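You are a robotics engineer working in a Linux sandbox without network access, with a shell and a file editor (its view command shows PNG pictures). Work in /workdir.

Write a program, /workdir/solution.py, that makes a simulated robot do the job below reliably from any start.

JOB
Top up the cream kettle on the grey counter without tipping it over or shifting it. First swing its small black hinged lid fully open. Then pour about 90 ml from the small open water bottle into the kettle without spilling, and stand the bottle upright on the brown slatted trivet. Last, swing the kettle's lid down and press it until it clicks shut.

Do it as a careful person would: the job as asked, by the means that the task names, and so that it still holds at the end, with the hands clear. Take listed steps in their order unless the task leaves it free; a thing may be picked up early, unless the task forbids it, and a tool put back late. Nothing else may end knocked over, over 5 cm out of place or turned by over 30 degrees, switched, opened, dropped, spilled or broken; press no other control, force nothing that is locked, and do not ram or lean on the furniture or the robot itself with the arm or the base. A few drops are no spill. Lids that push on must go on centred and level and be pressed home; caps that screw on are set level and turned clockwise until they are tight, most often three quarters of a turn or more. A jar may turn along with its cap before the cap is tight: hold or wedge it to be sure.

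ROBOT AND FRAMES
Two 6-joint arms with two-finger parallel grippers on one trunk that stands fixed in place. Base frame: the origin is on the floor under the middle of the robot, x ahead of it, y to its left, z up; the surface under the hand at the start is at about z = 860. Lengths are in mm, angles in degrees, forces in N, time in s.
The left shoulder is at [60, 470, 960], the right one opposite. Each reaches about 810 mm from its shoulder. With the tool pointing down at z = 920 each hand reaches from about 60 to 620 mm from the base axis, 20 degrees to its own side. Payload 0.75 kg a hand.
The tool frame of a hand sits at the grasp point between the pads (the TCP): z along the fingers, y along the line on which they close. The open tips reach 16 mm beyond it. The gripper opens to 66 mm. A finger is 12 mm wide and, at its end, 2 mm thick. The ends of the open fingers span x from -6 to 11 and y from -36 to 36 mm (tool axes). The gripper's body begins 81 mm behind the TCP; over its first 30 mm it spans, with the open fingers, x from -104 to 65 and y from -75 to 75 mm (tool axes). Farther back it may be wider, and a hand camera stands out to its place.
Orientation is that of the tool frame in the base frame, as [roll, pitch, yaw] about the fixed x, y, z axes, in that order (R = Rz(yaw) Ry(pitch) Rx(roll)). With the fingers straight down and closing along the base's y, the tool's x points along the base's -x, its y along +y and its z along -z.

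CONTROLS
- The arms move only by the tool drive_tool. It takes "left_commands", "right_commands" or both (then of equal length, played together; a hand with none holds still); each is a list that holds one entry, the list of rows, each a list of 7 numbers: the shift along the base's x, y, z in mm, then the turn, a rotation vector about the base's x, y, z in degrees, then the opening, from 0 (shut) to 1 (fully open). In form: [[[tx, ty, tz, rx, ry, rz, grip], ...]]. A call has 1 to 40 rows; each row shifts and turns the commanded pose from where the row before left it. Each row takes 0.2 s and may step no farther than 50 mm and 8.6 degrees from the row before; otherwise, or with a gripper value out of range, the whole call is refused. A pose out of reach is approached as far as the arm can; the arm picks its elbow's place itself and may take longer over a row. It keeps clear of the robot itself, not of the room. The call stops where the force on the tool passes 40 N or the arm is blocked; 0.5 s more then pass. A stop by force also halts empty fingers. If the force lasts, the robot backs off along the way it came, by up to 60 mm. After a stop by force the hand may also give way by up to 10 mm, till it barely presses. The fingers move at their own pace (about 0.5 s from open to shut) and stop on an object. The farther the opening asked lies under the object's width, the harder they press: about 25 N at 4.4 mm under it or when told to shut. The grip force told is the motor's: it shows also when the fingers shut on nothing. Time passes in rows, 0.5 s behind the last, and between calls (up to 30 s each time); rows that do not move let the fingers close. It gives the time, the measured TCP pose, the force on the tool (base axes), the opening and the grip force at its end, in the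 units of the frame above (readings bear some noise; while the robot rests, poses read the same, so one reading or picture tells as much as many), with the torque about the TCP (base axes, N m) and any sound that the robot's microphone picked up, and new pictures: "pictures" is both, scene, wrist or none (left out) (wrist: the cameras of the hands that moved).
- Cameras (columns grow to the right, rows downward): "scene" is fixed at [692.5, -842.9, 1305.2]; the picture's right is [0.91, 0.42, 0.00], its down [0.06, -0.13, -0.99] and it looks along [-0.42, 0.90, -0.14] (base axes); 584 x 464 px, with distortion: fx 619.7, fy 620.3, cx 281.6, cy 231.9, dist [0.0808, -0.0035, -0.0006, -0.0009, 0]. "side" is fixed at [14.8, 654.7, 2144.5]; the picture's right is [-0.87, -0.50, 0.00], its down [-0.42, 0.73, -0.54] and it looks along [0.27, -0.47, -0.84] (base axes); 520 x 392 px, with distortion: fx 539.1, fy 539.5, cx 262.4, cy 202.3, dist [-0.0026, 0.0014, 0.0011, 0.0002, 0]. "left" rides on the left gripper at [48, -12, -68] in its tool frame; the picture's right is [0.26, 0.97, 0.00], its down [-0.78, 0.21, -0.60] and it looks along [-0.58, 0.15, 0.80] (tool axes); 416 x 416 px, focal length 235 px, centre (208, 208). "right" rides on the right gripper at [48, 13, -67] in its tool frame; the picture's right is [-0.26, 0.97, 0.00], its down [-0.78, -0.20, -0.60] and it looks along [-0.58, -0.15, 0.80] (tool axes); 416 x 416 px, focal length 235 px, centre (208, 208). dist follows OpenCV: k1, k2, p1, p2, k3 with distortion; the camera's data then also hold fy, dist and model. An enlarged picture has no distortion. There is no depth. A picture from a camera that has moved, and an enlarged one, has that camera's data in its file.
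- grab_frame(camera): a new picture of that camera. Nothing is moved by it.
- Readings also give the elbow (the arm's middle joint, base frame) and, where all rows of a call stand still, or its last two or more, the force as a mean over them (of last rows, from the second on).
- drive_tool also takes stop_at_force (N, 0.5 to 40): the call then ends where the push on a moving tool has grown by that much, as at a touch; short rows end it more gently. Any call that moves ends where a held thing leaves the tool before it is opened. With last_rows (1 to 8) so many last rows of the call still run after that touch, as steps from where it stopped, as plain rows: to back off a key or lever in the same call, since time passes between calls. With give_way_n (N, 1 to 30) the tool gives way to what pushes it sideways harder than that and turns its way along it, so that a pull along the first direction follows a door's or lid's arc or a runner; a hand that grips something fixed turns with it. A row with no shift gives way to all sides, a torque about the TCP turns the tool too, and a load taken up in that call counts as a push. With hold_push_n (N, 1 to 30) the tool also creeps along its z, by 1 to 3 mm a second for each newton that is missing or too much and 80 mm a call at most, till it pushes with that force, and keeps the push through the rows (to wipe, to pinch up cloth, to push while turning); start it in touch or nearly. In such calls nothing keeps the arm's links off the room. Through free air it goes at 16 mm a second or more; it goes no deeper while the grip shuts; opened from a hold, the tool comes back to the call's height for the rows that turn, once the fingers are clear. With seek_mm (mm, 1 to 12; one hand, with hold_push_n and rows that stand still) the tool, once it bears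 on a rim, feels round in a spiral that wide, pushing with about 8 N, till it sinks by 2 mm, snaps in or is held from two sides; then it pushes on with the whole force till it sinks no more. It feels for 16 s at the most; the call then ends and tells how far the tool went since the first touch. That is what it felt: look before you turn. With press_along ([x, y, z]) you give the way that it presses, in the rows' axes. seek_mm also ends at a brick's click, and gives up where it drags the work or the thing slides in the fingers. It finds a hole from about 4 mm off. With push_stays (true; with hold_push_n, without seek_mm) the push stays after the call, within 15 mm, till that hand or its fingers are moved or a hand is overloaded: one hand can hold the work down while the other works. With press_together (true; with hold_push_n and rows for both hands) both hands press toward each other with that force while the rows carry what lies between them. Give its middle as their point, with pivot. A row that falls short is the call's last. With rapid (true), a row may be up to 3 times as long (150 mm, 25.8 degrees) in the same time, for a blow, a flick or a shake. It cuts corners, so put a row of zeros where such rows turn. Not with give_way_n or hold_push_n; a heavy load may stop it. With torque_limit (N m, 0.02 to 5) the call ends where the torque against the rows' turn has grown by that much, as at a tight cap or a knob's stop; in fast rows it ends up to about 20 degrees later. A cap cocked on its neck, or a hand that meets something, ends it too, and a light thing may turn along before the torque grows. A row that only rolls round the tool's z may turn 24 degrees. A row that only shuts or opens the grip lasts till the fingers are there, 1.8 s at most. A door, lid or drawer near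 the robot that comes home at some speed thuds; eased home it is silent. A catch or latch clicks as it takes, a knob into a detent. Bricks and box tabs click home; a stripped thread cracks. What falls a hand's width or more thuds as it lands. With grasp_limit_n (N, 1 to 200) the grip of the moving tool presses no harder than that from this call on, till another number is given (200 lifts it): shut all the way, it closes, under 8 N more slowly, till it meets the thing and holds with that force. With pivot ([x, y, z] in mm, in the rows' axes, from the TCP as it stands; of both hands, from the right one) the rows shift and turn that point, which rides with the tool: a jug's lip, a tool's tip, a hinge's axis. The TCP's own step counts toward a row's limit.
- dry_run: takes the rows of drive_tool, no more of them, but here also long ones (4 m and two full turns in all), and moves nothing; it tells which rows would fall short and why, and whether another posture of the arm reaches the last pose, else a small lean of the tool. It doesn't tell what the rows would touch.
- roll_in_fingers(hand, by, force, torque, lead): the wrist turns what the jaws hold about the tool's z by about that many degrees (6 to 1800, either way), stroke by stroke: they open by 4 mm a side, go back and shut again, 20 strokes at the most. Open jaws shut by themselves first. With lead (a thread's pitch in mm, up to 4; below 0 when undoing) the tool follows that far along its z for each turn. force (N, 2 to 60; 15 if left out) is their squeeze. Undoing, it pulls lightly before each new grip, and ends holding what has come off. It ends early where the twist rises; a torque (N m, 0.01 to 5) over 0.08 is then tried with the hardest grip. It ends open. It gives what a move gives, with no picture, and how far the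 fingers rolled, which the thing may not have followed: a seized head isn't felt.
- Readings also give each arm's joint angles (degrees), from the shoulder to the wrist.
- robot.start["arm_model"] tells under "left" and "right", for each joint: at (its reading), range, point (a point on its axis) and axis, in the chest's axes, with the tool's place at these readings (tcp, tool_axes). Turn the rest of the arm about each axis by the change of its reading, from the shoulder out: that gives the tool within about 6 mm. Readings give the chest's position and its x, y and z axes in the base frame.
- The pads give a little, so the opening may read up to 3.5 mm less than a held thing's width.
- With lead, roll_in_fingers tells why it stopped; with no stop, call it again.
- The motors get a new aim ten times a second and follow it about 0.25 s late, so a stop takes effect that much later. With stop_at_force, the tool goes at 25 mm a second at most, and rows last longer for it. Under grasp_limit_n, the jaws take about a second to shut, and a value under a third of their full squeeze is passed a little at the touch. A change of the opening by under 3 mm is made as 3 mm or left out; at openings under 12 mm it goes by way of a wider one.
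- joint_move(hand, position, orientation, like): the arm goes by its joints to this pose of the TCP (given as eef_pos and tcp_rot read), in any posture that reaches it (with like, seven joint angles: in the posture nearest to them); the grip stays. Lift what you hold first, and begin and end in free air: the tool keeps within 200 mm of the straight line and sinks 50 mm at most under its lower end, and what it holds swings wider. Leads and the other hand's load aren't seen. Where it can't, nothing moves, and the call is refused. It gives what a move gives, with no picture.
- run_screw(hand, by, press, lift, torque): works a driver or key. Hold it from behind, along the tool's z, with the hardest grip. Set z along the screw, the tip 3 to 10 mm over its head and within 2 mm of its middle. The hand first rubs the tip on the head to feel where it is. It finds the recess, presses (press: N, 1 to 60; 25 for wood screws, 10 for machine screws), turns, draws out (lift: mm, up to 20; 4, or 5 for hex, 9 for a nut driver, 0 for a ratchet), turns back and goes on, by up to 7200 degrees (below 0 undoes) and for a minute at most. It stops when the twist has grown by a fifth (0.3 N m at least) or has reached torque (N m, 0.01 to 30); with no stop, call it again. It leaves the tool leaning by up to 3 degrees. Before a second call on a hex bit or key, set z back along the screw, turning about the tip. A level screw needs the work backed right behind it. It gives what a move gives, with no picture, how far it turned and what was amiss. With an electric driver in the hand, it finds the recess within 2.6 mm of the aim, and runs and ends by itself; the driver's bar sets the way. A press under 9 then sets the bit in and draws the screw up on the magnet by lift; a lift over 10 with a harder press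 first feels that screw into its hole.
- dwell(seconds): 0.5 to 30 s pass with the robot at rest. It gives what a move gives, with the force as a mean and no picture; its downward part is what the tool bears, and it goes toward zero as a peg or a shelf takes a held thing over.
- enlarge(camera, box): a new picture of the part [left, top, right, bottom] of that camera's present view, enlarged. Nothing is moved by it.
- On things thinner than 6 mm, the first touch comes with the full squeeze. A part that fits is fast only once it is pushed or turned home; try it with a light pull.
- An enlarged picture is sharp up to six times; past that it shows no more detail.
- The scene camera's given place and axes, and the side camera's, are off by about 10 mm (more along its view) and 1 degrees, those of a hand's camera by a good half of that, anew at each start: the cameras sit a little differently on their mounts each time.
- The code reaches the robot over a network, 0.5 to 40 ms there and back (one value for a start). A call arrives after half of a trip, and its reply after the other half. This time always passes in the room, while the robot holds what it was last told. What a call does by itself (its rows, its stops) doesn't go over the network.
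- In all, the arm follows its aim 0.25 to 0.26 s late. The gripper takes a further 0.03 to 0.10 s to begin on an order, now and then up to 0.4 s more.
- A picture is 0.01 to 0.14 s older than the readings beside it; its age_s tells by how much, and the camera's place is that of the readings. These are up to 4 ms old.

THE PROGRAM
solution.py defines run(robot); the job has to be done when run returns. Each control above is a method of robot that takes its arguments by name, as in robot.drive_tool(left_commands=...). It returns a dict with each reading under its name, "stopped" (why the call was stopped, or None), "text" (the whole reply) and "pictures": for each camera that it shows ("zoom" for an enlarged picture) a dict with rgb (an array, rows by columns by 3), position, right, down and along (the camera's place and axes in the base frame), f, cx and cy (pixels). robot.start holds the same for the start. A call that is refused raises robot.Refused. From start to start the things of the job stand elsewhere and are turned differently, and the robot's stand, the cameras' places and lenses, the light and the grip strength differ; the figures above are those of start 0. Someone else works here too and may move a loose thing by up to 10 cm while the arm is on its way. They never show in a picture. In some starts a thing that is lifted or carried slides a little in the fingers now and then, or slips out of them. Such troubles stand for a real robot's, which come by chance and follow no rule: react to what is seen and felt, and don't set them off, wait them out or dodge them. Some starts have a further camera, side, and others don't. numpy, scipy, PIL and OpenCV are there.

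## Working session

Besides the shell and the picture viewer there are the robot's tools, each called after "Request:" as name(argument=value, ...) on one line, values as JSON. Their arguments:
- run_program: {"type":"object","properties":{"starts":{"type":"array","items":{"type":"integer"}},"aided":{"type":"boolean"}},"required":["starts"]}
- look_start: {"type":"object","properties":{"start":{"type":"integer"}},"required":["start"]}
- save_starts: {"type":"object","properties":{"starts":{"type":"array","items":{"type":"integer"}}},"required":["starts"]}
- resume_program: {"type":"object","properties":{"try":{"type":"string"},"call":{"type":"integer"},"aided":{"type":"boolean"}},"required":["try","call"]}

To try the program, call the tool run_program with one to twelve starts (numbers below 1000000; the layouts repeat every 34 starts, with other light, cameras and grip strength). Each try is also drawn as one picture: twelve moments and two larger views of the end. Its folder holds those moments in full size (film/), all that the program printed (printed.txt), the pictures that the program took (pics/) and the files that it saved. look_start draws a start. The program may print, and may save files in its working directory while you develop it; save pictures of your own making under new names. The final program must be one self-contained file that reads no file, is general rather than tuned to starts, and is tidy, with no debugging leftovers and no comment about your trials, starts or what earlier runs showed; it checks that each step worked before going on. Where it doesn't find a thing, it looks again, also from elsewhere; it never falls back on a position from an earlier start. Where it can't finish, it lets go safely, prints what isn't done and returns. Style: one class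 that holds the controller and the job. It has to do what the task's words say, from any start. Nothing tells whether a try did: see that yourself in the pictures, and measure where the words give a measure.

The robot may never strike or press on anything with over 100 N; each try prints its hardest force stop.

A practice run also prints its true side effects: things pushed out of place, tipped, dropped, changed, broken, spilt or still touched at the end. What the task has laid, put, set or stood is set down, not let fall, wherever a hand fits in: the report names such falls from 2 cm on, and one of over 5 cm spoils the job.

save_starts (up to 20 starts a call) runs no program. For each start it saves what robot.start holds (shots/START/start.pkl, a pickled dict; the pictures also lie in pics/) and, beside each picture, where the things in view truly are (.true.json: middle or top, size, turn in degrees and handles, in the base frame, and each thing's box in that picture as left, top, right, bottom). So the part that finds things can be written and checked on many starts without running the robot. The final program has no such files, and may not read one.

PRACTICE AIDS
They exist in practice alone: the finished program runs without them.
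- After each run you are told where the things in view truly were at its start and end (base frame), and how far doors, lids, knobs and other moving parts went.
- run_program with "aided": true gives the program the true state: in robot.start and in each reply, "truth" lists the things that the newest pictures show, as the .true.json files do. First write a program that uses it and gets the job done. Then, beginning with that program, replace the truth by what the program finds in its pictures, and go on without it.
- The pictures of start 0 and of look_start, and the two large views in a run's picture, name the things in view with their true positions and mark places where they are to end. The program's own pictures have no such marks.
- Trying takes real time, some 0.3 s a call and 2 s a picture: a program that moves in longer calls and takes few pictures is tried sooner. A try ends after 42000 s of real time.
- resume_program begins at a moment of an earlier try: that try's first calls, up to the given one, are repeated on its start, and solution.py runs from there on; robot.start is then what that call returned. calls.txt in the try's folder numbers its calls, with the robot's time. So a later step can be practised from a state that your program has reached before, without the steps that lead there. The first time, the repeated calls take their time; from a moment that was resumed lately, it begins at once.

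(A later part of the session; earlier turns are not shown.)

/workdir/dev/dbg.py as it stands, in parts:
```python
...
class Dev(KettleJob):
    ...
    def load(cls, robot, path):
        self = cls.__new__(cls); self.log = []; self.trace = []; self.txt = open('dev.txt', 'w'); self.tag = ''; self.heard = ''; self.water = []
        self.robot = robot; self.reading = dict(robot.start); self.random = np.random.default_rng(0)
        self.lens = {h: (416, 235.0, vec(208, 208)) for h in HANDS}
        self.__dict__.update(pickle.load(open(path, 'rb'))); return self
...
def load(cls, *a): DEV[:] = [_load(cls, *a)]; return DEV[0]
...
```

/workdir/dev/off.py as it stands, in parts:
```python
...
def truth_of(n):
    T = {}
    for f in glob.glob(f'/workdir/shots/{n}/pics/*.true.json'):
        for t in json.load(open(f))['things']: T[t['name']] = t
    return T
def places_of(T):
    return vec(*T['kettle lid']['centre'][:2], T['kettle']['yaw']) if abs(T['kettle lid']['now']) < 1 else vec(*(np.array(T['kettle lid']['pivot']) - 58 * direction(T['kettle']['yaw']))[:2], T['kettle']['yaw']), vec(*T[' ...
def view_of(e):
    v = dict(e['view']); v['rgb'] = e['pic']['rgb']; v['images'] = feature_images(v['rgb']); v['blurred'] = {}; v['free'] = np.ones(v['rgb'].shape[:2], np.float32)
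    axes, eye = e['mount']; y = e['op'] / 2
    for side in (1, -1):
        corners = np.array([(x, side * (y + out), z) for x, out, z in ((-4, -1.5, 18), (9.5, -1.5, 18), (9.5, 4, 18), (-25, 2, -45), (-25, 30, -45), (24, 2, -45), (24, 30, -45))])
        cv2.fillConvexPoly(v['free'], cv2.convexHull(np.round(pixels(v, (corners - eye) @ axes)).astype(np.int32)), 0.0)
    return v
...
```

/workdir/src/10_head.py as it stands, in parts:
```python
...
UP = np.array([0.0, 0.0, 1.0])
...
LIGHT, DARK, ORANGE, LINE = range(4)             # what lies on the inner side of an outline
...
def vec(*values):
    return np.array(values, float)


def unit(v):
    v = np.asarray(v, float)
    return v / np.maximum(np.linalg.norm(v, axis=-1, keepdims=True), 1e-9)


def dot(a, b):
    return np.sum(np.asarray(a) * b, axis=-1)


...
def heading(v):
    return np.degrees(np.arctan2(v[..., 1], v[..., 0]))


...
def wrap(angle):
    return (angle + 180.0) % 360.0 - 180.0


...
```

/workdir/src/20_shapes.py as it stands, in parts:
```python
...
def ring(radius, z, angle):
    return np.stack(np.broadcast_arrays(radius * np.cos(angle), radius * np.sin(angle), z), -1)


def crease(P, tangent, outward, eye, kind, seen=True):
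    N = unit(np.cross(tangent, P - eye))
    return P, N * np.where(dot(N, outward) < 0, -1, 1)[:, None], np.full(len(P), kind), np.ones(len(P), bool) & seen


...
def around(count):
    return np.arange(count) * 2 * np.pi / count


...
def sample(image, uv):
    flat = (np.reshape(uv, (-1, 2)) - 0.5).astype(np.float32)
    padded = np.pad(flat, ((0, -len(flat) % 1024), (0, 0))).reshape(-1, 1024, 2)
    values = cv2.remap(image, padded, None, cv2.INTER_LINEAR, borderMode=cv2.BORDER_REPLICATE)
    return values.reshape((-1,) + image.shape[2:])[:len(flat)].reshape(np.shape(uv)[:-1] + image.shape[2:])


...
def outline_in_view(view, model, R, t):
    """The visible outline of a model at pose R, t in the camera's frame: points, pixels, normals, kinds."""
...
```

```bash
cd /workdir; cat src/60_bottle.py src/70_job.py; cat dev/dbg.py dev/x7.py dev/x8.py dev/off.py
```

```text
    # ------------------------------------------------------------ handling the bottle

    def holding(self, hand, held, R, t):
        """Joint angles that bring a bottle, held so, to the poses R, t."""
        R = R @ held[0].T
        return self.solve(hand, t - apply(R, held[1]), R, -1)

    def bottle_pose(self):
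        if not self.held:
            return self.resting_pose("bottle")
        hand, R, t = self.held
        p, axes = self.pose(hand)
        return axes @ R, axes @ t + p

    def plan_stand(self, hand, held, foot, picking):
        """Cost and heading of the best way for a hand to hold a bottle that stands at foot."""
        headings = heading(foot - self.shoulder[hand]) + np.arange(-110, 111, 5.0)
        R = turn(2, headings)[:, None]
        way = np.array([(0, 0, 0), (0, 0, 40), (0, 0, 80)] + ([(-55, 0, 80), (-115, 0, 80)] if picking else [(0, 0, 135)]))
        q = self.holding(hand, held, R, foot + apply(R, way))
        good = self.feasible(q)
        if not good.any():
            return math.inf, None
        q, headings = q[good], headings[good]
        gap = self.clearance(hand, q, FULL_OPENING, skip=("bottle", "arm", "load")).min(1)
        cost = np.where(gap > 12, self.strain(q) + 0.1 * np.abs(q[:, 0, 3]) + np.maximum(25 - gap, 0), math.inf)
        return cost.min(), headings[cost.argmin()]

    def pick(self, hand, pitch):
        """Takes the standing bottle. It barely fits between the fingers, so they go round its neck and
        slide down from there."""
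        held = bottle_grip(pitch)
        facing = self.plan_stand(hand, held, self.bottle_pose()[1], True)[1]
        self.park(OTHER[hand])
        upright = turn(2, facing)
        axes = upright @ held[0].T
        shift = self.close_in(hand, "bottle", ((GRIP_HEIGHT + 80) * UP, axes, BOTTLE_HOLD, -1), -direction(facing), (115, 55))
        if shift is None:
            return False
        p = self.standing(self.bottle, GRIP_HEIGHT)[1] + shift - axes @ BOTTLE_HOLD
        self.glide(hand, p + 80 * UP, axes, 10, 1.5)
        self.glide(hand, p + 45 * UP, axes, 10, 1.0)
        self.glide(hand, p, axes, 8)
        if not 46 < self.set_opening(hand, 0, grasp_limit_n=BOTTLE_SQUEEZE) < 63:
            self.let_go(hand)
            return False
        now, axes = self.pose(hand)
        self.held = (hand, axes.T @ upright, BOTTLE_HOLD - (GRIP_HEIGHT + now[2] - p[2]) * axes.T @ UP)
        self.glide(hand, now + CARRY_HEIGHT * UP, speed=8)
        return True

    def let_go(self, hand):
        """Opens the fingers round the standing bottle and leaves it upward."""
        self.new_place("bottle", np.r_[self.bottle_pose()[1][:2], 0])
        self.held = None
        self.relax(hand)
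        self.set_opening(hand, FULL_OPENING, grasp_limit_n=200)
        p, R = self.pose(hand)
        self.glide(hand, np.r_[p[:2], COUNTER_Z + LIP[1] + 35], R, 10)

    def carry(self, foot, facing):
        """Takes the held bottle, upright, to foot, round what is in the way."""
        hand, held = self.held[0], self.held[1:]

        def path_of(a, b):
            places = np.linspace(a, b, int(np.abs((b - a) / (14, 14, 14, 4)).max()) + 3)
            return places, self.holding(hand, held, turn(2, places[:, 3]), places[:, :3])

        def fits(a, b):
            places, q = path_of(a, b)
            if not (joint_room(q).min() > -2 and np.abs(q[:, 4]).min() > 6 and np.abs(np.diff(q, axis=0)).max() < 25):
                return False
            need = np.minimum.reduce([np.full(len(q), 25.0)] + [
                room - 2 + 0.2 * np.abs(places - end).max(1) for end, room in zip(ends, rooms)])
            return (self.clearance(hand, q, FULL_OPENING, skip=("bottle",)) > need).all()

        def sample_via(place, spread):
            via = place + spread * self.random.normal(size=4) * vec(70, 70, 0, 30)
            return via + vec(0, 0, 40 * spread * self.random.exponential(), 0)

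        self.park(OTHER[hand])
        radial = heading(foot - self.shoulder[hand])
        for _ in range(3):
            R, t = self.bottle_pose()
            ends = np.array([np.r_[t, radial + wrap(heading(R[:, 0]) - radial)], np.r_[foot, radial + wrap(facing - radial)]])
            rooms = self.clearance(hand, self.holding(hand, held, turn(2, ends[:, 3]), ends[:, :3]), FULL_OPENING, skip=("bottle",))
            waypoints = self.route(*ends, fits, sample_via)
            if waypoints and not any(self.follow(hand, path_of(a, b)[1], 18, 4) for a, b in zip([ends[0]] + waypoints, waypoints)):
                return
        raise Trouble("the bottle can't be carried to where it is needed")

    def hover(self, foot):
        """Brings the held bottle over foot, ready to be stood there; returns its heading."""
        facing = self.plan_stand(self.held[0], self.held[1:], foot, False)[1]
        if facing is None:
            raise Trouble("the bottle can't be stood where it should go")
        self.carry(foot + CARRY_HEIGHT * UP, facing)
        return facing

    def put(self, foot):
        """Lowers the held bottle at foot till what is under it takes it over, and lets go."""
        hand, held = self.held[0], self.held[1:]
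        R = turn(2, self.hover(foot))
        path = self.holding(hand, held, R, foot + np.linspace(CARRY_HEIGHT, 20, 5)[:, None] * UP)
        self.follow(hand, path, 10)
        self.settle(hand, path[-1], 2.0, 3)
        for height in np.arange(16, -25, -3.0):
            q = self.holding(hand, held, R, foot + height * UP)
            if self.follow(hand, q, 3, learn=False) or self.bottle_pose()[1][2] - foot[2] > height + 6:
                break
        self.let_go(hand)

    # ------------------------------------------------------------ pouring

    def measure_water(self, hand):
        """Reads the water's level in the upright bottle from three or more sides, with a free hand."""
        volumes = np.array([water_below(0, level) for level in LEVELS])
        possible = volumes < min(self.water, default=999) + 9
        profiles = []
        for attempt in range(9):
            R, t = self.bottle_pose()
            ahead = R[:, 0] * bool(self.held)
            if not self.look_at(hand, t + 45 * UP, (250, 320, 400, 500), (14, 22, 30)[attempt % 3] + vec(-3, 3), ("bottle",),
                                novelty=0.6, liking=lambda eye: 25 * unit(eye - t) @ ahead - 0.04 * np.linalg.norm(eye - t, axis=1)):
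                continue
            view = self.snapshot(hand, t + 104 * UP, 135)
            fit = self.match(view, "bottle", R, t, 22)
            if fit:
                profiles.append(level_scores(view, fit["R"], fit["t"]) * possible)
                level = agreed_level(profiles)
                if level is not None:
                    self.water.append(water_below(0, level))
                    return
        raise Trouble("the water's level can't be made out")

    def missing(self):
        return POUR_ML - self.water[0] + self.water[-1]

    def plan_pour(self, hand, held):
        """Cost of the best way to pour with a hand, and that way: the aim in the kettle's opening, the
        azimuth and the side."""
        R, t = self.standing(self.kettle)
        offset, azimuth, side = grid((-12, -3, 6), self.kettle[2] + np.arange(-120, 121, 10), (-100, -90, -78, -66, 66, 78, 90, 100))
        aim = t + RIM_Z * UP + offset[:, None] * R[:, 0]
        tilts = vec(0, 15, 30, 45, 58, 70, 80, 90, 100)
        q = self.holding(hand, held, *pour_poses(aim[:, None], azimuth[:, None], side[:, None], tilts))
        good = np.flatnonzero(self.feasible(q))
        if not len(good):
            return math.inf, None
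        gap = self.clearance(hand, q[good], FULL_OPENING, held, skip=("bottle", "arm")).min(1)
        cost = np.where(gap > 8, 2 * self.strain(q[good]) + 2 * np.maximum(18 - gap, 0) + (
            0.3 * np.abs(np.abs(side) - 90) + 0.06 * np.abs(wrap(azimuth - self.kettle[2])) + 0.2 * np.abs(offset + 3)
            + 0.05 * np.abs(q[:, -1, 3]))[good], math.inf)
        best = good[cost.argmin()]
        return cost.min(), (aim[best], azimuth[best], side[best])

    def tilt(self):
        return math.degrees(math.acos(min(self.bottle_pose()[0][2, 2], 1.0)))

    def tip(self, way, end, spin=4.0):
        """Tilts the held bottle along its way over the kettle; returns whether it got there."""
        hand, start = self.held[0], self.tilt()
        tilts = np.linspace(start, end, int(abs(end - start) / 3) + 2)[1:]
        path = self.holding(hand, self.held[1:], *pour_poses(*way, tilts))
        return joint_room(path).min() > -4.5 and not self.follow(hand, path, 12, spin)

    def pour_helping(self, way, tilt):
        """Tilts the bottle, lets the water run and rights it; returns the tilt that it had."""
        hand = self.held[0]
        reached = None
        if self.tip(way, tilt - 9) and self.tip(way, tilt - 1, 1.5):
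            for _ in range(5):
                left = tilt - self.tilt()
                if left < 0.15:
                    break
                q = self.holding(hand, self.held[1:], *pour_poses(*way, vec(tilt - 0.7 * left, tilt)))
                self.send(hand, [self.command[hand] + q[1] - q[0]], 20, 5)
            reached = self.tilt()
            self.call("dwell", seconds=POUR_TIME - 2)
        if not any(self.tip(way, 0.0) for _ in range(3)):
            raise Trouble("the arm was held up over the kettle")
        return reached

    def pour(self):
        """Pours in helpings. The level in the bottle tells what each has given, and corrects the next."""
        hand, watcher = self.held[0], OTHER[self.held[0]]
        tilt_error, share = 0.0, 0.55
        for _ in range(8):
            missing = self.missing()
            if missing < POUR_TOLERANCE:
                return
            way = self.plan_pour(hand, self.held[1:])[1]
            if way is None:
                return
            self.carry(pour_poses(*way, vec(0))[1][0], way[1] + way[2])
            planned = self.kettle
            self.locate(watcher, "kettle")
            self.park(watcher)
            if np.linalg.norm(self.kettle - planned) > 8:
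                continue
            tilt = min(pouring_tilt(self.water[-1], share * missing) + tilt_error, MAX_TILT)
            reached = self.pour_helping(way, tilt)
            self.measure_water(watcher)
            amount = max(missing - self.missing(), 0.0)
            if reached is not None:
                tilt_error = reached - pouring_tilt(self.water[-2], amount)
                share = 0.97 if amount > 12 else max(share, 0.7)

    # ------------------------------------------------------------ the bottle's way from hand to hand

    def free_spots(self):
        """Places on the counter between the things, and a cost for what the overview shows at each."""
        xs = self.kettle[0], self.bottle[0], self.trivet[0]
        spots = np.stack(grid(np.arange(min(xs), max(xs) + 30, 30), np.arange(-180, 121, 30), [COUNTER_Z]), -1)
        free = ((self.obstacle_distance(spots + 100 * UP, ("room", "bottle")) > 75)
                & (np.linalg.norm(spots[:, :2] - self.trivet[:2], axis=1) > 145))
        steps = np.arange(-50, 51, 5)
        uv = pixels(self.overview, to_camera(self.overview, spots[:, None] + np.stack(grid(steps, steps, [0]), -1)))
        grey = np.log(self.overview["images"][0] + 10)
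        contrast = np.abs(cv2.GaussianBlur(grey, (0, 0), 1.5) - cv2.GaussianBlur(grey, (0, 0), 6))
        clutter = np.where(in_picture(self.overview, uv), sample(contrast, uv), 0.1).max(1)
        cost = 150 * np.minimum(clutter, 0.2) + 0.02 * np.linalg.norm(spots[:, :2] - self.bottle[:2], axis=1)
        return spots[free], cost[free]

    def plan_leg(self, failed):
        """The next grip on the bottle (hand and pitch), whether to pour with it, and where to stand it.
        Where no one hand does it all, the bottle changes hands on the counter."""
        grips = [(hand, bottle_grip(pitch)) for hand, pitch in product(HANDS, GRIP_PITCHES)]
        spots, clutter = self.free_spots()
        places = np.vstack([self.bottle_pose()[1], spots, self.standing(self.trivet, TRIVET_TOP)[1]])
        take, stand = (np.array([[self.plan_stand(*grip, foot, picking)[0] for foot in places] for grip in grips])
                       for picking in (True, False))
        take += 25 + 30 * np.bincount(failed, minlength=len(grips))[:, None]
        stand[:, 1:-1] += clutter
        to_finish = np.r_[(take + stand[:, -1:]).min(0)[:-1], 0]
        costs = [take[:, :1] + stand + to_finish]
        if self.missing() >= POUR_TOLERANCE:
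            pour = np.array([self.plan_pour(*grip)[0] for grip in grips])[:, None]
            to_pour = np.r_[(take + pour + (stand + to_finish).min(1, keepdims=True)).min(0)[:-1], math.inf]
            costs = [take[:, :1] + stand + to_pour, costs[0] + pour]
        pours, grip, place = np.unravel_index(np.argmin(costs), np.shape(costs))
        if np.min(costs) == math.inf:
            raise Trouble("no hand can do it with the bottle where it stands")
        return grip, pours, None if place == len(places) - 1 else places[place]

    def put_on_trivet(self):
        hand = self.held[0]
        for _ in range(3):
            planned = self.trivet
            self.hover(self.standing(planned, TRIVET_TOP)[1])
            self.find_trivet(OTHER[hand])
            if np.linalg.norm((self.trivet - planned)[:2]) < 20:
                break
        self.put(self.standing(planned, TRIVET_TOP)[1])

    def top_up(self):
        self.locate("left", "bottle")
        self.measure_water("left")
        failed = []
        for _ in range(9):
            grip, pours, spot = self.plan_leg(failed)
            hand = HANDS[grip // len(GRIP_PITCHES)]
            try:
                if not self.pick(hand, GRIP_PITCHES[grip % len(GRIP_PITCHES)]):
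                    failed.append(grip)
                else:
                    if pours:
                        self.pour()
                    if spot is None and self.missing() < POUR_TOLERANCE:
                        self.put_on_trivet()
                    else:
                        self.put(self.standing(self.bottle)[1] if spot is None else spot)
            except Slipped:
                self.let_go(hand)
            self.locate(hand, "bottle")
            self.find_trivet(hand)
            if self.missing() < POUR_TOLERANCE and np.linalg.norm((self.bottle - self.trivet)[:2]) < 30:
                return self.park(hand)
        raise Trouble("the bottle could not be handled")

    # ------------------------------------------------------------ the job

    def withdraw(self):
        """Stands the bottle down if it is held, and takes both hands away."""
        if self.held:
            hand = self.held[0]
            for foot in (self.standing(self.trivet, TRIVET_TOP)[1], self.standing(self.bottle)[1]):
                try:
                    self.put(foot)
                    break
                except Slipped:
                    self.let_go(hand)
                    break
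                except Trouble:
                    continue
        for hand in HANDS:
            if not (self.held and self.held[0] == hand):
                self.set_opening(hand, FULL_OPENING)
                self.travel(hand, self.home[hand])

    def run(self):
        steps = ((self.survey, "finding the things"), (self.open_lid, "opening the lid"),
                 (self.top_up, "pouring and standing the bottle on the trivet"), (self.close_lid, "shutting the lid"))
        for index, (step, _) in enumerate(steps):
            try:
                step()
            except (Trouble, self.robot.Refused) as trouble:
                print(f"Stopped: {trouble}. Not done: {'; '.join(name for _, name in steps[index:])}.")
                return self.withdraw()
        print(f"Done: about {POUR_ML - self.missing():.0f} ml poured, bottle on the trivet, lid shut.")


def run(robot):
    KettleJob(robot).run()


import pickle, sys, time, traceback
np.set_printoptions(suppress=True, linewidth=200, precision=1)
T0 = time.time()
class Dev(KettleJob):
    def __init__(self, robot):
        self.log = []; self.trace = []; self.txt = open('dev.txt', 'w'); self.ncall = 0; self.tag = ''
        super().__init__(robot)
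        self.T = {}
        for t in robot.start.get('truth', []): self.T.setdefault(t['name'], t)
        self.K0 = None
    def say(self, *a): print('[%d %.0f %.0fm]' % (self.ncall, self.reading['t'], (time.time() - T0) / 60), *[('%.2f' % x if isinstance(x, (float, np.floating)) else x) for x in a], file=self.txt, flush=True)
    def call(self, name, **k):
        self.ncall += 1
        t0, s0 = time.time(), self.reading['t']
        try: r = super().call(name, **k)
        except self.robot.Refused as e:
            self.say('REFUSED', name, str(e)[:150]); raise
        if time.time() - t0 > 25: self.say('SLOW', name, 'wall %.0f sim %.1f' % (time.time() - t0, r.get('t', s0) - s0), 'tilt %.0f' % self.tilt() if self.held else '')
        if r['stopped']: self.say('STOP', name, r['stopped'][:90])
        for l in r['text'].splitlines():
            if not l.startswith(('t:', 'left', 'right', 'chest', 'taken', 'stop')) and l.strip(): self.say('TEXT', l[:200]) if 'times;' not in l else 0
        for t in r.get('truth') or []: self.T[t['name']] = t
        return r
    def send(self, hand, commands, *a, **k):
        r = super().send(hand, commands, *a, **k)
        self.trace.append(dict(n=self.ncall, t=self.reading['t'], hand=hand, cmd=self.command[hand].copy(), q=self.motor_angles(hand), pose=self.pose(hand), F=self.reading[hand + '_wrist_force'], T=self.reading[hand + '_wrist_torque'], tag=self.tag, stopped=r, payload=self.payload(hand), op=self.reading[hand + '_opening']))
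        return r
    def make_view(self, hand, picture):
        v = super().make_view(hand, picture)
        self.log.append(dict(n=self.ncall, t=self.reading['t'], pic=picture, view={k: x for k, x in v.items() if k not in ('images', 'free', 'rgb', 'blurred', 'picture')}, mount=self.mount[hand], op=self.reading[hand + '_opening'],
            T={k: self.T.get(k) for k in ('kettle', 'kettle lid', 'small water bottle', 'metal trivet')}, kettle=self.kettle, bottle=self.bottle, trivet=self.trivet, lid=self.lid, held=self.held, tag=self.tag, poses={h: self.pose(h) for h in HANDS}))
        return v
    def true_places(self):
        T = self.T; g = lambda n, f: f(T[n]) if n in T else vec(0, 0, 0)
        return (g('kettle', lambda t: vec(*(np.array(t['centre'][:2]) - 28.5 * direction(t['yaw'])[:2]), t['yaw'])), g('small water bottle', lambda t: vec(*t['centre'][:2], 0)), g('metal trivet', lambda t: vec(*t['centre'][:2], t['yaw'])))
    def state(self, h):
        r = self.reading
        return 'F %s T %s op %.1f gf %.1f' % (r[h + '_wrist_force'], r[h + '_wrist_torque'], r[h + '_opening'], r[h + '_grip_force'])
    def truth(self):
        if 'kettle' not in self.T: return ''
        K = self.true_places()[0]
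        if self.K0 is None: self.K0 = K
        return 'TRUE lid %.1f kshift %s tilt %.0f' % (self.T.get('kettle lid', {}).get('now', -9), K - self.K0, self.T['kettle']['tilt'])
    def save(self): pickle.dump(self.log, open('log.pkl', 'wb')); pickle.dump(self.trace, open('trace.pkl', 'wb'))
    def store(self):
        keys = ('command', 'mount', 'home', 'opening', 'lag_trim', 'calibration', 'sightings', 'places', 'visited', 'kettle', 'bottle', 'trivet', 'lid', 'held', 'K0', 'T', 'ncall', 'shoulder', 'lens', 'water', 'current', 'overview')
        pickle.dump({k: getattr(self, k) for k in keys}, open('state%d.pkl' % self.ncall, 'wb')); self.say('STORED', 't', self.reading['t'])
    @classmethod
    def load(cls, robot, path):
        self = cls.__new__(cls); self.log = []; self.trace = []; self.txt = open('dev.txt', 'w'); self.tag = ''; self.heard = ''; self.water = []
        self.robot = robot; self.reading = dict(robot.start); self.random = np.random.default_rng(0)
        self.lens = {h: (416, 235.0, vec(208, 208)) for h in HANDS}
        self.__dict__.update(pickle.load(open(path, 'rb'))); return self
    def record(self, view, thing, fit, moved):
        R, t = self.seen_pose(view, fit); before = getattr(self, thing); super().record(view, thing, fit, moved)
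        self.say(' rec', view['hand'][0], thing[0], 'q%.2f/%d' % (fit['quality'], fit['support']), 'mis %.0f' % self.sightings[-1]['misfit'], 'pre', '' if before is None else (R @ fit['middle'] + t - self.standing(before, fit['middle'][2])[1]).round(), 'err', getattr(self, thing) - self.true_places()[thing == 'bottle'] if self.T else '', 'MOVED' * bool(moved))
def traced(name, show=lambda self, a, r: r):
    def f(self, *a, **k):
        old, self.tag = self.tag, name if name not in ('sight', 'look_at', 'travel', 'pinch_knob') else self.tag
        try: r = getattr(KettleJob, name)(self, *a, **k)
        finally: self.tag = old
        s = show(self, a, r)
        if s is not None: self.say(name, *(s if isinstance(s, tuple) else (s,)))
        return r
    if hasattr(KettleJob, name): setattr(Dev, name, f)
traced('sight', lambda s, a, r: 'FAILED' if r is None else None)
traced('look_at', lambda s, a, r: None if r else 'FAILED')
traced('travel', lambda s, a, r: None if r else 'FAILED')
traced('search_trivet', lambda s, a, r: (r[0], r[1] if r[1] is None else r[1] - s.true_places()[2]))
traced('calibrate_mount', lambda s, a, r: None if r else 'FAILED')
traced('close_in', lambda s, a, r: 'NONE' if r is None else r)
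traced('plan_lever', lambda s, a, r: r[:2])
traced('plan_swing', lambda s, a, r: (r[0], r[1], np.array(r[2]), r[3]))
traced('pinch_knob', lambda s, a, r: s.state(a[0]))
traced('measure_lid', lambda s, a, r: (r, s.truth()))
traced('survey', lambda s, a, r: (s.calibration['left'][:6], s.calibration['right'][:6], s.truth()))
for n in ('unlatch', 'swing_lid', 'press_home'): traced(n, lambda s, a, r: None)
traced('plan_stand', lambda s, a, r: None)
traced('plan_pour', lambda s, a, r: None)
def slip(s):
    if not s.held or 'small water bottle' not in s.T: return ''
    R, t = s.bottle_pose(); T = s.T['small water bottle']
    return 'true-est %s tilt %s/%.0f' % (np.array(T['centre']) - t - 104 * R[:, 2], T['tilt'], s.tilt())
traced('pick', lambda s, a, r: (r, a, s.state(a[0])))
traced('put', lambda s, a, r: s.bottle)
traced('carry', lambda s, a, r: None)
traced('measure_water', lambda s, a, r: (np.array(s.water), slip(s)))
traced('pour_helping', lambda s, a, r: (a[1], r, 'az %d side %d' % (wrap(a[0][1] - s.kettle[2]), a[0][2])))
traced('plan_leg', lambda s, a, r: r)
traced('top_up', lambda s, a, r: ('POURED', s.water[0] - s.water[-1], s.T.get('small water bottle', {}).get('centre'), s.T.get('metal trivet', {}).get('centre')))

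_agreed = agreed_level
def agreed_level(profiles):
    r = _agreed(profiles); p = profiles[-1]
    DEV[0].say('  level view %.2f (%.2f)' % (LEVELS[p.argmax()], p.max()), '' if r is None else '-> %.2f' % r); return r
DEV = []
_load = Dev.load.__func__; _init = Dev.__init__
def load(cls, *a): DEV[:] = [_load(cls, *a)]; return DEV[0]
def init(self, robot): DEV[:] = [self]; _init(self, robot)
Dev.load = classmethod(load); Dev.__init__ = init
for _n in ('survey', 'open_lid', 'top_up'):
    def _f(self, _g=getattr(Dev, _n)):
        _g(self); self.store()
    setattr(Dev, _n, _f)
def run(robot):
    d = Dev(robot)
    try: d.run()
    except Exception: d.say(traceback.format_exc()[-900:]); print('CRASH')
    finally: d.save()
def run(robot):
    global GRIP_HEIGHT
    d = Dev(robot)
    try:
        d.survey()
        for GRIP_HEIGHT, pitch in ((96, 0), (108, 8), (122, 18), (96, 18), (140, 0), (96, 8)):
            foot = d.standing(d.bottle)[1]
            if not d.pick('left', pitch): d.locate('left', 'bottle'); continue
            d.tag = 'own %d %d' % (GRIP_HEIGHT, pitch); d.snapshot('left'); d.say(slip(d))
            R, t = d.bottle_pose()
            d.carry(t + 25 * UP, heading(R[:, 0]) - 25)
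            d.tag = 'own %d %d' % (GRIP_HEIGHT, pitch); d.snapshot('left'); d.say(slip(d))
            d.put(foot)
    except Exception: d.say(traceback.format_exc()[-900:]); print('CRASH')
    finally: d.save()
"""offline helpers: load solution namespace and logs"""
import pickle, sys, glob, json, os, numpy as np, cv2
np.set_printoptions(suppress=True, linewidth=200, precision=2)
exec(''.join(open(f).read() for f in sorted(glob.glob('/workdir/src/[0-9]*.py'))))
class FakeRobot:
    class Refused(Exception): pass
    def __init__(s, n): s.start = pickle.load(open(f'/workdir/shots/{n}/start.pkl', 'rb'))
def truth_of(n):
    T = {}
    for f in glob.glob(f'/workdir/shots/{n}/pics/*.true.json'):
        for t in json.load(open(f))['things']: T[t['name']] = t
    return T
def places_of(T):
    return vec(*T['kettle lid']['centre'][:2], T['kettle']['yaw']) if abs(T['kettle lid']['now']) < 1 else vec(*(np.array(T['kettle lid']['pivot']) - 58 * direction(T['kettle']['yaw']))[:2], T['kettle']['yaw']), vec(*T['small water bottle']['centre'][:2], 0), vec(*T['metal trivet']['centre'][:2], T['metal trivet']['yaw'])
def view_of(e):
    v = dict(e['view']); v['rgb'] = e['pic']['rgb']; v['images'] = feature_images(v['rgb']); v['blurred'] = {}; v['free'] = np.ones(v['rgb'].shape[:2], np.float32)
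    axes, eye = e['mount']; y = e['op'] / 2
    for side in (1, -1):
        corners = np.array([(x, side * (y + out), z) for x, out, z in ((-4, -1.5, 18), (9.5, -1.5, 18), (9.5, 4, 18), (-25, 2, -45), (-25, 30, -45), (24, 2, -45), (24, 30, -45))])
        cv2.fillConvexPoly(v['free'], cv2.convexHull(np.round(pixels(v, (corners - eye) @ axes)).astype(np.int32)), 0.0)
    return v
def draw(v, model, R, t, s=2, im=None, col=(0, 255, 0), gain=1.0):
    if im is None: im = cv2.resize(np.clip(v['rgb'][..., ::-1] * gain, 0, 255).astype(np.uint8), None, fx=s, fy=s, interpolation=cv2.INTER_CUBIC)
    X, uv, n, k = outline_in_view(v, model, R, t)
    for p in uv: cv2.circle(im, tuple(int(round(x)) for x in (p * s - .5) * 8), 8, col, -1, cv2.LINE_AA, 3)
    return im
```

```bash
cd /workdir; cat /tmp/o1.py; ls /tmp/*.py; cat runs/023_start36/dev.txt | tail -30
```

```text
exec(open('/workdir/dev/off.py').read()); sys.path.insert(0,'/workdir/dev'); from mont import mont
ims=[]
for run in ('023_start36','023_start42','023_start47'):
  for i,e in enumerate([e for e in pickle.load(open(f'/workdir/runs/{run}/log.pkl','rb')) if e['tag'].startswith('own')]):
    if (run[-2:],i) not in (('36',0),('36',3),('36',5),('42',1),('42',2),('47',1),('47',2),('47',5)): continue
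    v=view_of(e); h,R,t=e['held']; A,eye=e['mount']; R,t=A.T@R,A.T@(t-eye)
    im=np.clip(v['rgb'][...,::-1]*1.2,0,255).astype(np.uint8).copy()
    for r,z in ((31.4,116.8),(15.4,191.9)):
        for p in pixels(v,ring(r,z,around(24))@R.T+t): cv2.circle(im,tuple(int(x) for x in p),1,(0,255,0),-1)
    cv2.putText(im,run[-2:]+e['tag'],(5,400),0,.6,(0,255,255),1); ims.append(im)
mont(ims,'/tmp/m.png',4,340)
/tmp/a.py
/tmp/c1.py
/tmp/c2.py
/tmp/c3.py
/tmp/d1.py
/tmp/d2.py
/tmp/l1.py
/tmp/l2.py
/tmp/mont.py
/tmp/o1.py
/tmp/p3.py
/tmp/p4.py
/tmp/p5.py
/tmp/p6.py
/tmp/p7.py
/tmp/t1.py
/tmp/tab.py
/tmp/tr.py
/tmp/v.py
[97 137 9m]  rec l b q0.58/49 mis 1 pre [ 0. -1.  1.] err [8.3 7.5 0. ] 
[97 137 9m] close_in [ 0.3 -0.3  0.3]
[103 147 10m] pick True ('left', 8) F [-0.2, 1.4, -11.1] T [-0.25, -0.15, -0.23] op 53.4 gf 16.1
[104 147 10m] true-est [-8.1 -6.4 -0.7] tilt 1/0
[107 151 10m] true-est [-8.2 -6.4 -0.7] tilt 1/0
[121 174 12m] put [668.1 140.1   0. ]
[126 180 12m]  rec l b q0.63/74 mis 2 pre [-3.  0.  1.] err [6.6 7.8 0. ] 
[129 183 12m] sight FAILED
[130 185 12m] close_in NONE
[130 185 12m] pick False ('left', 18) F [15.5, -10.1, -2.6] T [-0.18, 0.16, -0.32] op 65.9 gf 0.0
[133 188 12m]  rec l b q0.81/114 mis 4 pre [ 3. -4. -2.] err [6.8 7.5 0. ] 
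[138 193 13m]  rec l b q0.56/68 mis 1 pre [1. 0. 1.] err [6.9 7.6 0. ] 
[140 196 13m]  rec l b q0.55/65 mis 2 pre [ 2. -0.  0.] err [7.8 7.3 0. ] 
[140 196 13m] close_in [ 1.2 -0.1  0. ]
[147 208 14m] pick True ('left', 18) F [0.2, -1.9, -9.7] T [0.17, -0.16, 0.26] op 53.1 gf 16.7
[148 208 14m] true-est [-12.5  -6.2  -3. ] tilt 3/0
[151 215 14m] true-est [-11.7  -3.6  -5.7] tilt 4/0
[163 234 16m] put [666.9 139.3   0. ]
[167 239 16m] sight FAILED
[168 240 16m] close_in NONE
[168 240 16m] pick False ('left', 0) F [-4.6, 0.7, -5.7] T [-0.09, -0.03, 0.05] op 65.9 gf 0.0
[171 243 17m]  rec l b q0.74/105 mis 3 pre [ 6. -4. -3.] err [8.4 6.8 0. ] 
[175 248 17m]  rec l b q0.65/78 mis 4 pre [-0.  0.  0.] err [8.  7.2 0. ] 
[178 250 17m]  rec l b q0.49/58 mis 0 pre [-0.  1. -0.] err [7.7 7.9 0. ] 
[178 250 17m] close_in [-0.1  0.4 -0.1]
[185 262 18m] pick True ('left', 8) F [-1.1, 0.6, -11.4] T [-0.3, -0.22, -0.16] op 54.1 gf 17.1
[186 262 18m] true-est [-7.5 -8.   0. ] tilt 0/1
[189 266 18m] true-est [-7.1 -8.4 -0.9] tilt 0/0
[190 271 19m] SLOW drive_tool wall 30 sim 5.0 tilt 0
[203 292 20m] put [669.9 137.2   0. ]
```

```bash
cd /workdir; cat runs/022_start36/dev.txt | tail -42 | cut -c1-220; cat runs/022_start34/dev.txt | cut -c1-150 | grep -v ' rec '
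```

```text
[118]   level view 48.50 (0.91) -> 48.07
[118] measure_water [138.9] 
[118] plan_leg 1 0 [421.   0. 860.]
[123]  rec l b q0.51/61 mis 2 pre [1. 1. 3.] err [5.6 7.7 0. ] 
[129] sight FAILED
[130] close_in NONE
[130] pick False ('left', 8) F [14.8, -9.7, -2.5] T [0.1, 0.37, -0.21] op 65.9 gf 0.1
[133]  rec l b q0.81/112 mis 2 pre [2. 0. 0.] err [5.8 7.7 0. ] 
[135] search_trivet 0.87 [3. 7. 1.]
[135] plan_leg 0 0 [481.   0. 860.]
[140]  rec l b q0.56/66 mis 1 pre [-0.  0.  2.] err [6.1 7.6 0. ] 
[142] sight FAILED
[143] close_in NONE
[143] pick False ('left', 0) F [14.7, -7.9, -4.4] T [0.18, 0.42, 0.04] op 65.9 gf 0.1
[146]  rec l b q0.67/96 mis 6 pre [-4.  1.  1.] err [5.8 7.7 0. ] 
[148] search_trivet 0.80 [3. 7. 1.]
[148] plan_leg 2 0 [451.   0. 860.]
[153]  rec l b q0.62/75 mis 2 pre [ 1. -0.  1.] err [5.8 7.7 0. ] 
[155]  rec l b q0.61/72 mis 2 pre [ 0. -1.  1.] err [6.2 7.3 0. ] 
[155] close_in [ 0.4 -0.6  0.4]
[166] pick True ('left', 18) F [6.3, -2.1, -7.9] T [0.04, 0.0, -0.03] op 53.4 gf 17.2
[171] STOP drive_tool stopped in row 2 (left hand): the force on the tool passed its limit at 46 N (the readings are from after the stop); the commanded pose is now the measured one
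[175] put [462.3  -3.2   0. ]
[177]  rec l b q0.78/110 mis 1 pre [12.  6.  1.] err [6.9 5.8 0. ] 
[179] search_trivet 0.83 [3. 7. 1.]
[179] plan_leg 4 1 [472.9   2.8 860. ]
[187]  rec r b q0.77/93 mis 1 pre [ 5. -0. -1.] err [9.5 6.8 0. ] 
[189]  rec r b q0.54/56 mis 0 pre [ 0. -0.  0.] err [9.5 6.9 0. ] 
[189] close_in [-0.1  0.1  0.1]
[198] pick True ('right', 8) F [-1.1, -1.2, -12.2] T [0.37, -0.28, 0.01] op 53.4 gf 16.1
[204]  rec l k q0.67/135 mis 2 pre [-1.  1. -0.] err [13.2  2.9  1.1] 
[212] pour_helping 93.26 93.19 az 0 side -90
[212] look_at FAILED
[212] look_at FAILED
[212] look_at FAILED
[212] look_at FAILED
[212] look_at FAILED
[212] look_at FAILED
[212] look_at FAILED
[212] look_at FAILED
[212] look_at FAILED
[230] put [477.7   4.7   0. ]
[40] search_trivet 0.82 [ -2.   6. 181.]
[52] survey [-1.2 -0.3  0.3  4.9  0.7 -1.5] [-0.2 -0.  -0.3  1.8  0.  -5.3] TRUE lid -0.0 kshift [0. 0. 0.] tilt 0
[52] STORED t 73.00
[52] plan_lever right 15
[58] close_in [-1.2  0.  -0.3]
[62] pinch_knob F [-2.9, -0.7, 4.8] T [-0.12, -0.34, -0.74] op 17.8 gf 33.1
[76] measure_lid 3.25 TRUE lid 2.8 kshift [-1. -1.  0.] tilt 0
[76] plan_swing left 60.00 [-80. -80.] -1.00
[80] REFUSED joint_move it found no way there; nothing moved
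[89] sight FAILED
[90] close_in NONE
[102] measure_lid 2.50 TRUE lid 2.8 kshift [-1. -1.  0.] tilt 0
[102] plan_swing left 110.00 [-80. -80.] 1.00
[110] close_in [-2.1 -1.6 -0.8]
[114] pinch_knob F [-6.6, 23.2, 0.5] T [-0.1, -0.01, -0.14] op 22.6 gf 32.7
[122] measure_lid 86.00 TRUE lid 82.0 kshift [ 0.6 -0.7 -1. ] tilt 0
[124] STORED t 165.90
[126] REFUSED joint_move it found no way there; nothing moved
[136]   level view 48.50 (0.90) 
[138]   level view 48.50 (1.04) 
[142]   level view 49.50 (0.97) -> 48.83
[142] measure_water [141.8] 
[142] plan_leg 0 1 None
[150] close_in [0.8 0.6 1.1]
[160] pick True ('left', 0) F [-1.9, 2.0, -12.4] T [-0.21, -0.29, 0.04] op 53.8 gf 17.1
[177] pour_helping 93.08 93.39 az -29 side -90
[179]   level view 31.75 (0.51) 
[181]   level view 31.75 (0.44) 
[187]   level view 32.00 (0.57) -> 31.85
[187] measure_water [141.8  92.1] true-est [-0.2 -7.7 -0.9] tilt 1/1
[207] pour_helping 95.98 96.14 az -29 side -90
[216]   level view 16.75 (0.72) 
[218]   level view 17.00 (0.92) 
[220]   level view 16.75 (0.76) -> 16.86
[220] measure_water [141.8  92.1  48.3] true-est [ 0.6 -7.7 -0. ] tilt 1/1
[228] search_trivet 0.81 [ -8.   0. 181.]
[243] put [405.3 230.7   0. ]
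[249] search_trivet 0.64 [ -5.   9. 181.]
[250] top_up POURED 93.52 [409.0, 223.0, 972.0] [405.0, 226.0, 864.0]
[250] STORED t 379.20
[250] plan_swing left 70.00 [-80. -80.] -1.00
[258] close_in [ 2.1 -0.1  2.1]
[263] pinch_knob F [-11.1, 14.3, -0.1] T [0.6, 0.29, -0.3] op 22.6 gf 33.6
[266] TEXT heard: click
[274] measure_lid -1.50 TRUE lid -0.0 kshift [ 0.4 -0.3  1. ] tilt 0
```

```bash
cd /workdir; sed -i "s/if e\['tag'\].startswith('own')\]/if e['tag'].startswith('own') and e['held']]/" /tmp/o1.py; python3 /tmp/o1.py && echo ok
```

```text
ok
```

View /tmp/m.png

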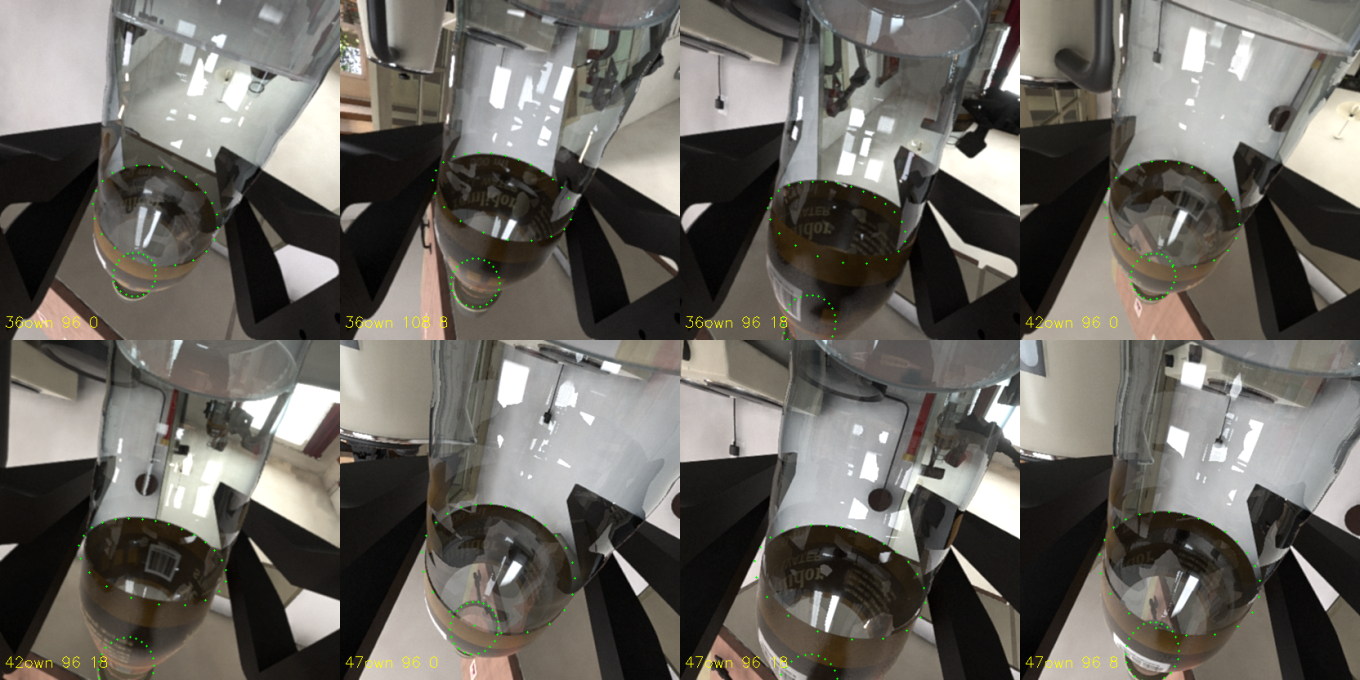

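```bash
cd /workdir; for r in 023_start42 023_start47 023_start36; do echo $r; grep -E "pick|close_in|FAILED" runs/$r/dev.txt | cut -c1-70; done
cat > /tmp/o2.py <<'E'
exec(open('/workdir/dev/off.py').read())
def slide_scores(view, R, t, slides):
    angles = around(60)
    out=[]
    eye=-R.T@t
    for s in slides:
        e = eye + s*UP
        P = ring(31.2, 116.8, angles)
        far = dot(ring(1,0,angles), unit(e-P)) < -0.25
        X,uv,n,k = outline_in_view(view, lambda eye: crease(P, ring(1,0,angles+np.pi/2), -UP, eye, DARK, far), R, t - s*R[:,2])
        im=np.log(view['images'][0]+8)
        st=(sample(im,uv+3*n)-sample(im,uv-3*n))
        out.append(np.tanh(st/0.4).mean())
    return np.array(out)
for run in ('023_start36','023_start42','023_start47'):
  for i,e in enumerate([e for e in pickle.load(open(f'/workdir/runs/{run}/log.pkl','rb')) if e['tag'].startswith('own') and e['held']]):
    v=view_of(e); h,R,t=e['held']; A,eye=e['mount']; R,t=A.T@R,A.T@(t-eye)
    sl=np.arange(-20,62,0.5); sc=slide_scores(v,R,t,sl); b=sl[sc.argmax()]
    o=np.abs(sl-b)>6
    print(run[-2:],e['tag'],'best %.1f %.2f rival %.1f %.2f'%(b,sc.max(),sl[o][sc[o].argmax()],sc[o].max()))
E
python3 /tmp/o2.py
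```

```text
023_start42
[61 85 5m] close_in [ 1.  -0.2  0. ]
[72 98 6m] pick True ('left', 0) F [-1.7, 1.4, -14.4] T [-0.21, -0.34,
[95 126 8m] sight FAILED
[96 128 8m] close_in NONE
[96 128 8m] pick False ('left', 8) F [11.6, -8.8, -4.9] T [-0.21, -0.2
[105 138 9m] sight FAILED
[106 140 9m] close_in NONE
[106 140 9m] pick False ('left', 18) F [14.3, -4.4, -0.8] T [0.08, 0.0
[116 150 10m] close_in [ 0.4 -0.2 -0.3]
[121 159 10m] pick True ('left', 18) F [-0.6, -0.4, -13.2] T [0.01, -0
[142 189 12m] sight FAILED
[143 190 12m] close_in NONE
[143 190 12m] pick False ('left', 0) F [-5.1, 3.5, -3.8] T [0.15, 0.37
[154 204 13m] close_in [ 0.7 -0.1 -0.1]
[165 218 14m] pick True ('left', 8) F [-0.6, 0.2, -14.0] T [-0.14, -0.
023_start47
[68 98 7m] close_in [0.5 0.1 0.2]
[73 108 7m] pick True ('left', 0) F [0.0, 1.3, -12.3] T [-0.38, -0.32,
[97 137 10m] sight FAILED
[98 140 10m] close_in NONE
[98 140 10m] pick False ('left', 8) F [9.4, -11.7, -2.3] T [0.3, 0.37,
[106 147 10m] sight FAILED
[107 149 10m] close_in NONE
[107 149 10m] pick False ('left', 18) F [8.0, -12.8, 0.3] T [-0.03, 0.
[116 159 11m] close_in [ 0.5 -0.2  0. ]
[128 173 12m] pick True ('left', 18) F [-0.9, -0.3, -10.3] T [-0.05, -
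[149 202 14m] sight FAILED
[150 203 14m] close_in NONE
[150 203 14m] pick False ('left', 0) F [-8.0, 9.9, -2.4] T [-0.31, -0.
[159 213 15m] close_in [ 0.3 -0.9  0.1]
[167 225 16m] pick True ('left', 8) F [-1.4, 1.2, -11.8] T [-0.34, -0.
023_start36
[68 97 6m] close_in [1.1 0.2 0.9]
[75 109 7m] pick True ('left', 0) F [-0.8, 0.8, -11.6] T [-0.2, -0.38,
[97 137 9m] close_in [ 0.3 -0.3  0.3]
[103 147 10m] pick True ('left', 8) F [-0.2, 1.4, -11.1] T [-0.25, -0.
[129 183 12m] sight FAILED
[130 185 12m] close_in NONE
[130 185 12m] pick False ('left', 18) F [15.5, -10.1, -2.6] T [-0.18, 
[140 196 13m] close_in [ 1.2 -0.1  0. ]
[147 208 14m] pick True ('left', 18) F [0.2, -1.9, -9.7] T [0.17, -0.1
[167 239 16m] sight FAILED
[168 240 16m] close_in NONE
[168 240 16m] pick False ('left', 0) F [-4.6, 0.7, -5.7] T [-0.09, -0.
[178 250 17m] close_in [-0.1  0.4 -0.1]
[185 262 18m] pick True ('left', 8) F [-1.1, 0.6, -11.4] T [-0.3, -0.2
36 own 96 0 best 0.0 0.91 rival 13.5 0.55
36 own 96 0 best 0.0 0.90 rival 23.0 0.31
36 own 108 8 best -0.5 1.00 rival -9.5 0.36
36 own 108 8 best -1.0 1.00 rival -10.5 0.43
36 own 96 18 best 0.5 0.97 rival -10.0 0.27
36 own 96 18 best 2.0 0.95 rival -9.0 0.41
36 own 96 8 best 0.5 0.86 rival -20.0 0.34
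36 own 96 8 best 0.0 0.98 rival -19.5 0.39
42 own 96 0 best 1.0 0.92 rival 18.5 0.25
42 own 96 0 best 0.5 0.99 rival 50.5 0.13
42 own 96 18 best 0.5 0.98 rival -10.0 0.40
42 own 96 18 best 0.5 0.99 rival -10.0 0.35
42 own 96 8 best -1.0 0.85 rival 9.5 0.24
42 own 96 8 best 0.0 0.99 rival -19.0 0.30
47 own 96 0 best -0.5 0.94 rival 20.0 0.12
47 own 96 0 best -1.5 0.90 rival 20.5 0.11
47 own 96 18 best 0.0 0.99 rival 29.0 0.35
47 own 96 18 best -0.5 1.00 rival -19.0 0.38
47 own 96 8 best -0.5 0.99 rival 57.5 0.26
47 own 96 8 best 0.0 0.95 rival -20.0 0.19
```

```bash
cd /workdir; cat /tmp/p4.py; cat > /tmp/q1.py <<'E'
exec(open('/workdir/dev/off.py').read())
for n in range(34):
    K,B,T=places_of(truth_of(n)); sh=vec(60,-470); 
    print(n,K.round(),'r %.0f rel %.0f'%(np.linalg.norm(K[:2]-sh), wrap(K[2]-heading(K[:2]-sh))),'| L r %.0f rel %.0f'%(np.linalg.norm(K[:2]-sh*(1,-1)), wrap(K[2]-heading(K[:2]-sh*(1,-1)))), B[:2].round(), T[:2].round())
E
python3 /tmp/q1.py; ls shots
```

```text
exec(open('/workdir/dev/off.py').read()); import time
for n in range(34):
    d=KettleJob(FakeRobot(n)); d.kettle,d.bottle,d.trivet=places_of(truth_of(n)); out=[]; t0=time.time()
    for f in (lambda: d.plan_lever([])[:2], lambda: d.plan_swing(2.8,83,[])[:4], lambda: d.plan_swing(82,1.8,[])[:4]):
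        try: r=f(); out.append(r[0][0]+' '+' '.join(str(np.array(x).astype(int)) for x in r[1:]))
        except Trouble: out.append('NONE')
    print(n,' | '.join(out),end=' ;; ' if n%2==0 else '\n')
print(time.time()-t0)
0 [423. -88.  46.] r 527 rel -0 | L r 666 rel 103 [582. 151.] [405. 226.]
1 [ 514. -155. -151.] r 553 rel 174 | L r 772 rel -97 [512.  84.] [333. 167.]
2 [ 600. -307.  103.] r 564 rel 86 | L r 946 rel 158 [660. 134.] [388. 228.]
3 [ 620. -317.  178.] r 581 rel 163 | L r 966 rel -127 [ 530. -128.] [418. 187.]
4 [ 540. -237.  154.] r 534 rel 128 | L r 855 rel -150 [602.   7.] [444.  15.]
5 [ 532. -242.    6.] r 524 rel -20 | L r 854 rel 62 [475.  46.] [334. 282.]
6 [ 522. -128.  -83.] r 575 rel -120 | L r 756 rel -31 [364.  55.] [399. 270.]
7 [ 361. -162.   96.] r 431 rel 50 | L r 700 rel 161 [569. 112.] [353.  87.]
8 [479.  -9.  73.] r 623 rel 25 | L r 636 rel 122 [502. 226.] [350. 419.]
9 [ 451. -226.  -62.] r 461 rel -94 | L r 798 rel -1 [531.  -2.] [384. 282.]
10 [ 497. -134.  101.] r 551 rel 63 | L r 746 rel 155 [564.  88.] [328. 162.]
11 [ 485. -219.   17.] r 494 rel -14 | L r 810 rel 75 [464.  23.] [336. 199.]
12 [ 489.  -36. -167.] r 610 rel 148 | L r 663 rel -117 [540. 410.] [318. 401.]
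13 [ 395. -136. -156.] r 473 rel 159 | L r 692 rel -95 [459.  32.] [399. 201.]
14 [ 445.  -89. -152.] r 542 rel 163 | L r 679 rel -97 [637. 281.] [453. 368.]
15 [470. -47. -77.] r 589 rel -123 | L r 660 rel -25 [530. 201.] [286. 223.]
16 [ 568.  -98. -179.] r 630 rel 145 | L r 762 rel -131 [594. 140.] [392. 122.]
17 [463. -16. -15.] r 607 rel -63 | L r 631 rel 35 [362. 193.] [440. 414.]
18 [562. -55.  90.] r 651 rel 50 | L r 726 rel 136 [421.  60.] [405. 265.]
19 [ 389. -144.  159.] r 463 rel 114 | L r 697 rel -139 [582.   8.] [427. 262.]
20 [ 602. -180.   18.] r 615 rel -10 | L r 846 rel 68 [625.   3.] [544. 217.]
21 [ 596. -302. -170.] r 562 rel 173 | L r 940 rel -115 [444. -29.] [380. 147.]
22 [435. -45. -89.] r 567 rel -138 | L r 637 rel -35 [364. 156.] [308. 282.]
23 [ 504.    7. -157.] r 652 rel 156 | L r 641 rel -111 [303. 177.] [332. 434.]
24 [414. -56. -79.] r 545 rel -128 | L r 634 rel -23 [533. 347.] [322. 457.]
25 [ 570. -239.   83.] r 560 rel 59 | L r 873 rel 137 [390. -43.] [477. 123.]
26 [ 506.  -46. -129.] r 615 rel -173 | L r 682 rel -80 [569. 129.] [357. 280.]
27 [ 626. -188.  163.] r 632 rel 137 | L r 868 rel -148 [636. 136.] [433. 257.]
28 [ 482.   -5. -101.] r 628 rel -149 | L r 635 rel -53 [506. 326.] [341. 450.]
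29 [ 635. -216.  101.] r 629 rel 77 | L r 895 rel 151 [437.  -5.] [403. 193.]
30 [ 542. -264.   -4.] r 524 rel -27 | L r 878 rel 53 [524.  69.] [467. 252.]
31 [ 373. -196.  129.] r 416 rel 88 | L r 736 rel -166 [475.  46.] [371. 292.]
32 [412. -35.  41.] r 560 rel -10 | L r 616 rel 96 [472. 334.] [285. 334.]
33 [526. -44.  71.] r 631 rel 29 | L r 694 rel 119 [609. 326.] [354. 349.]
0
1
10
11
12
13
14
15
16
17
18
19
2
20
21
22
23
24
25
26
27
28
29
3
30
31
32
33
34
35
36
37
4
5
6
7
8
9
```

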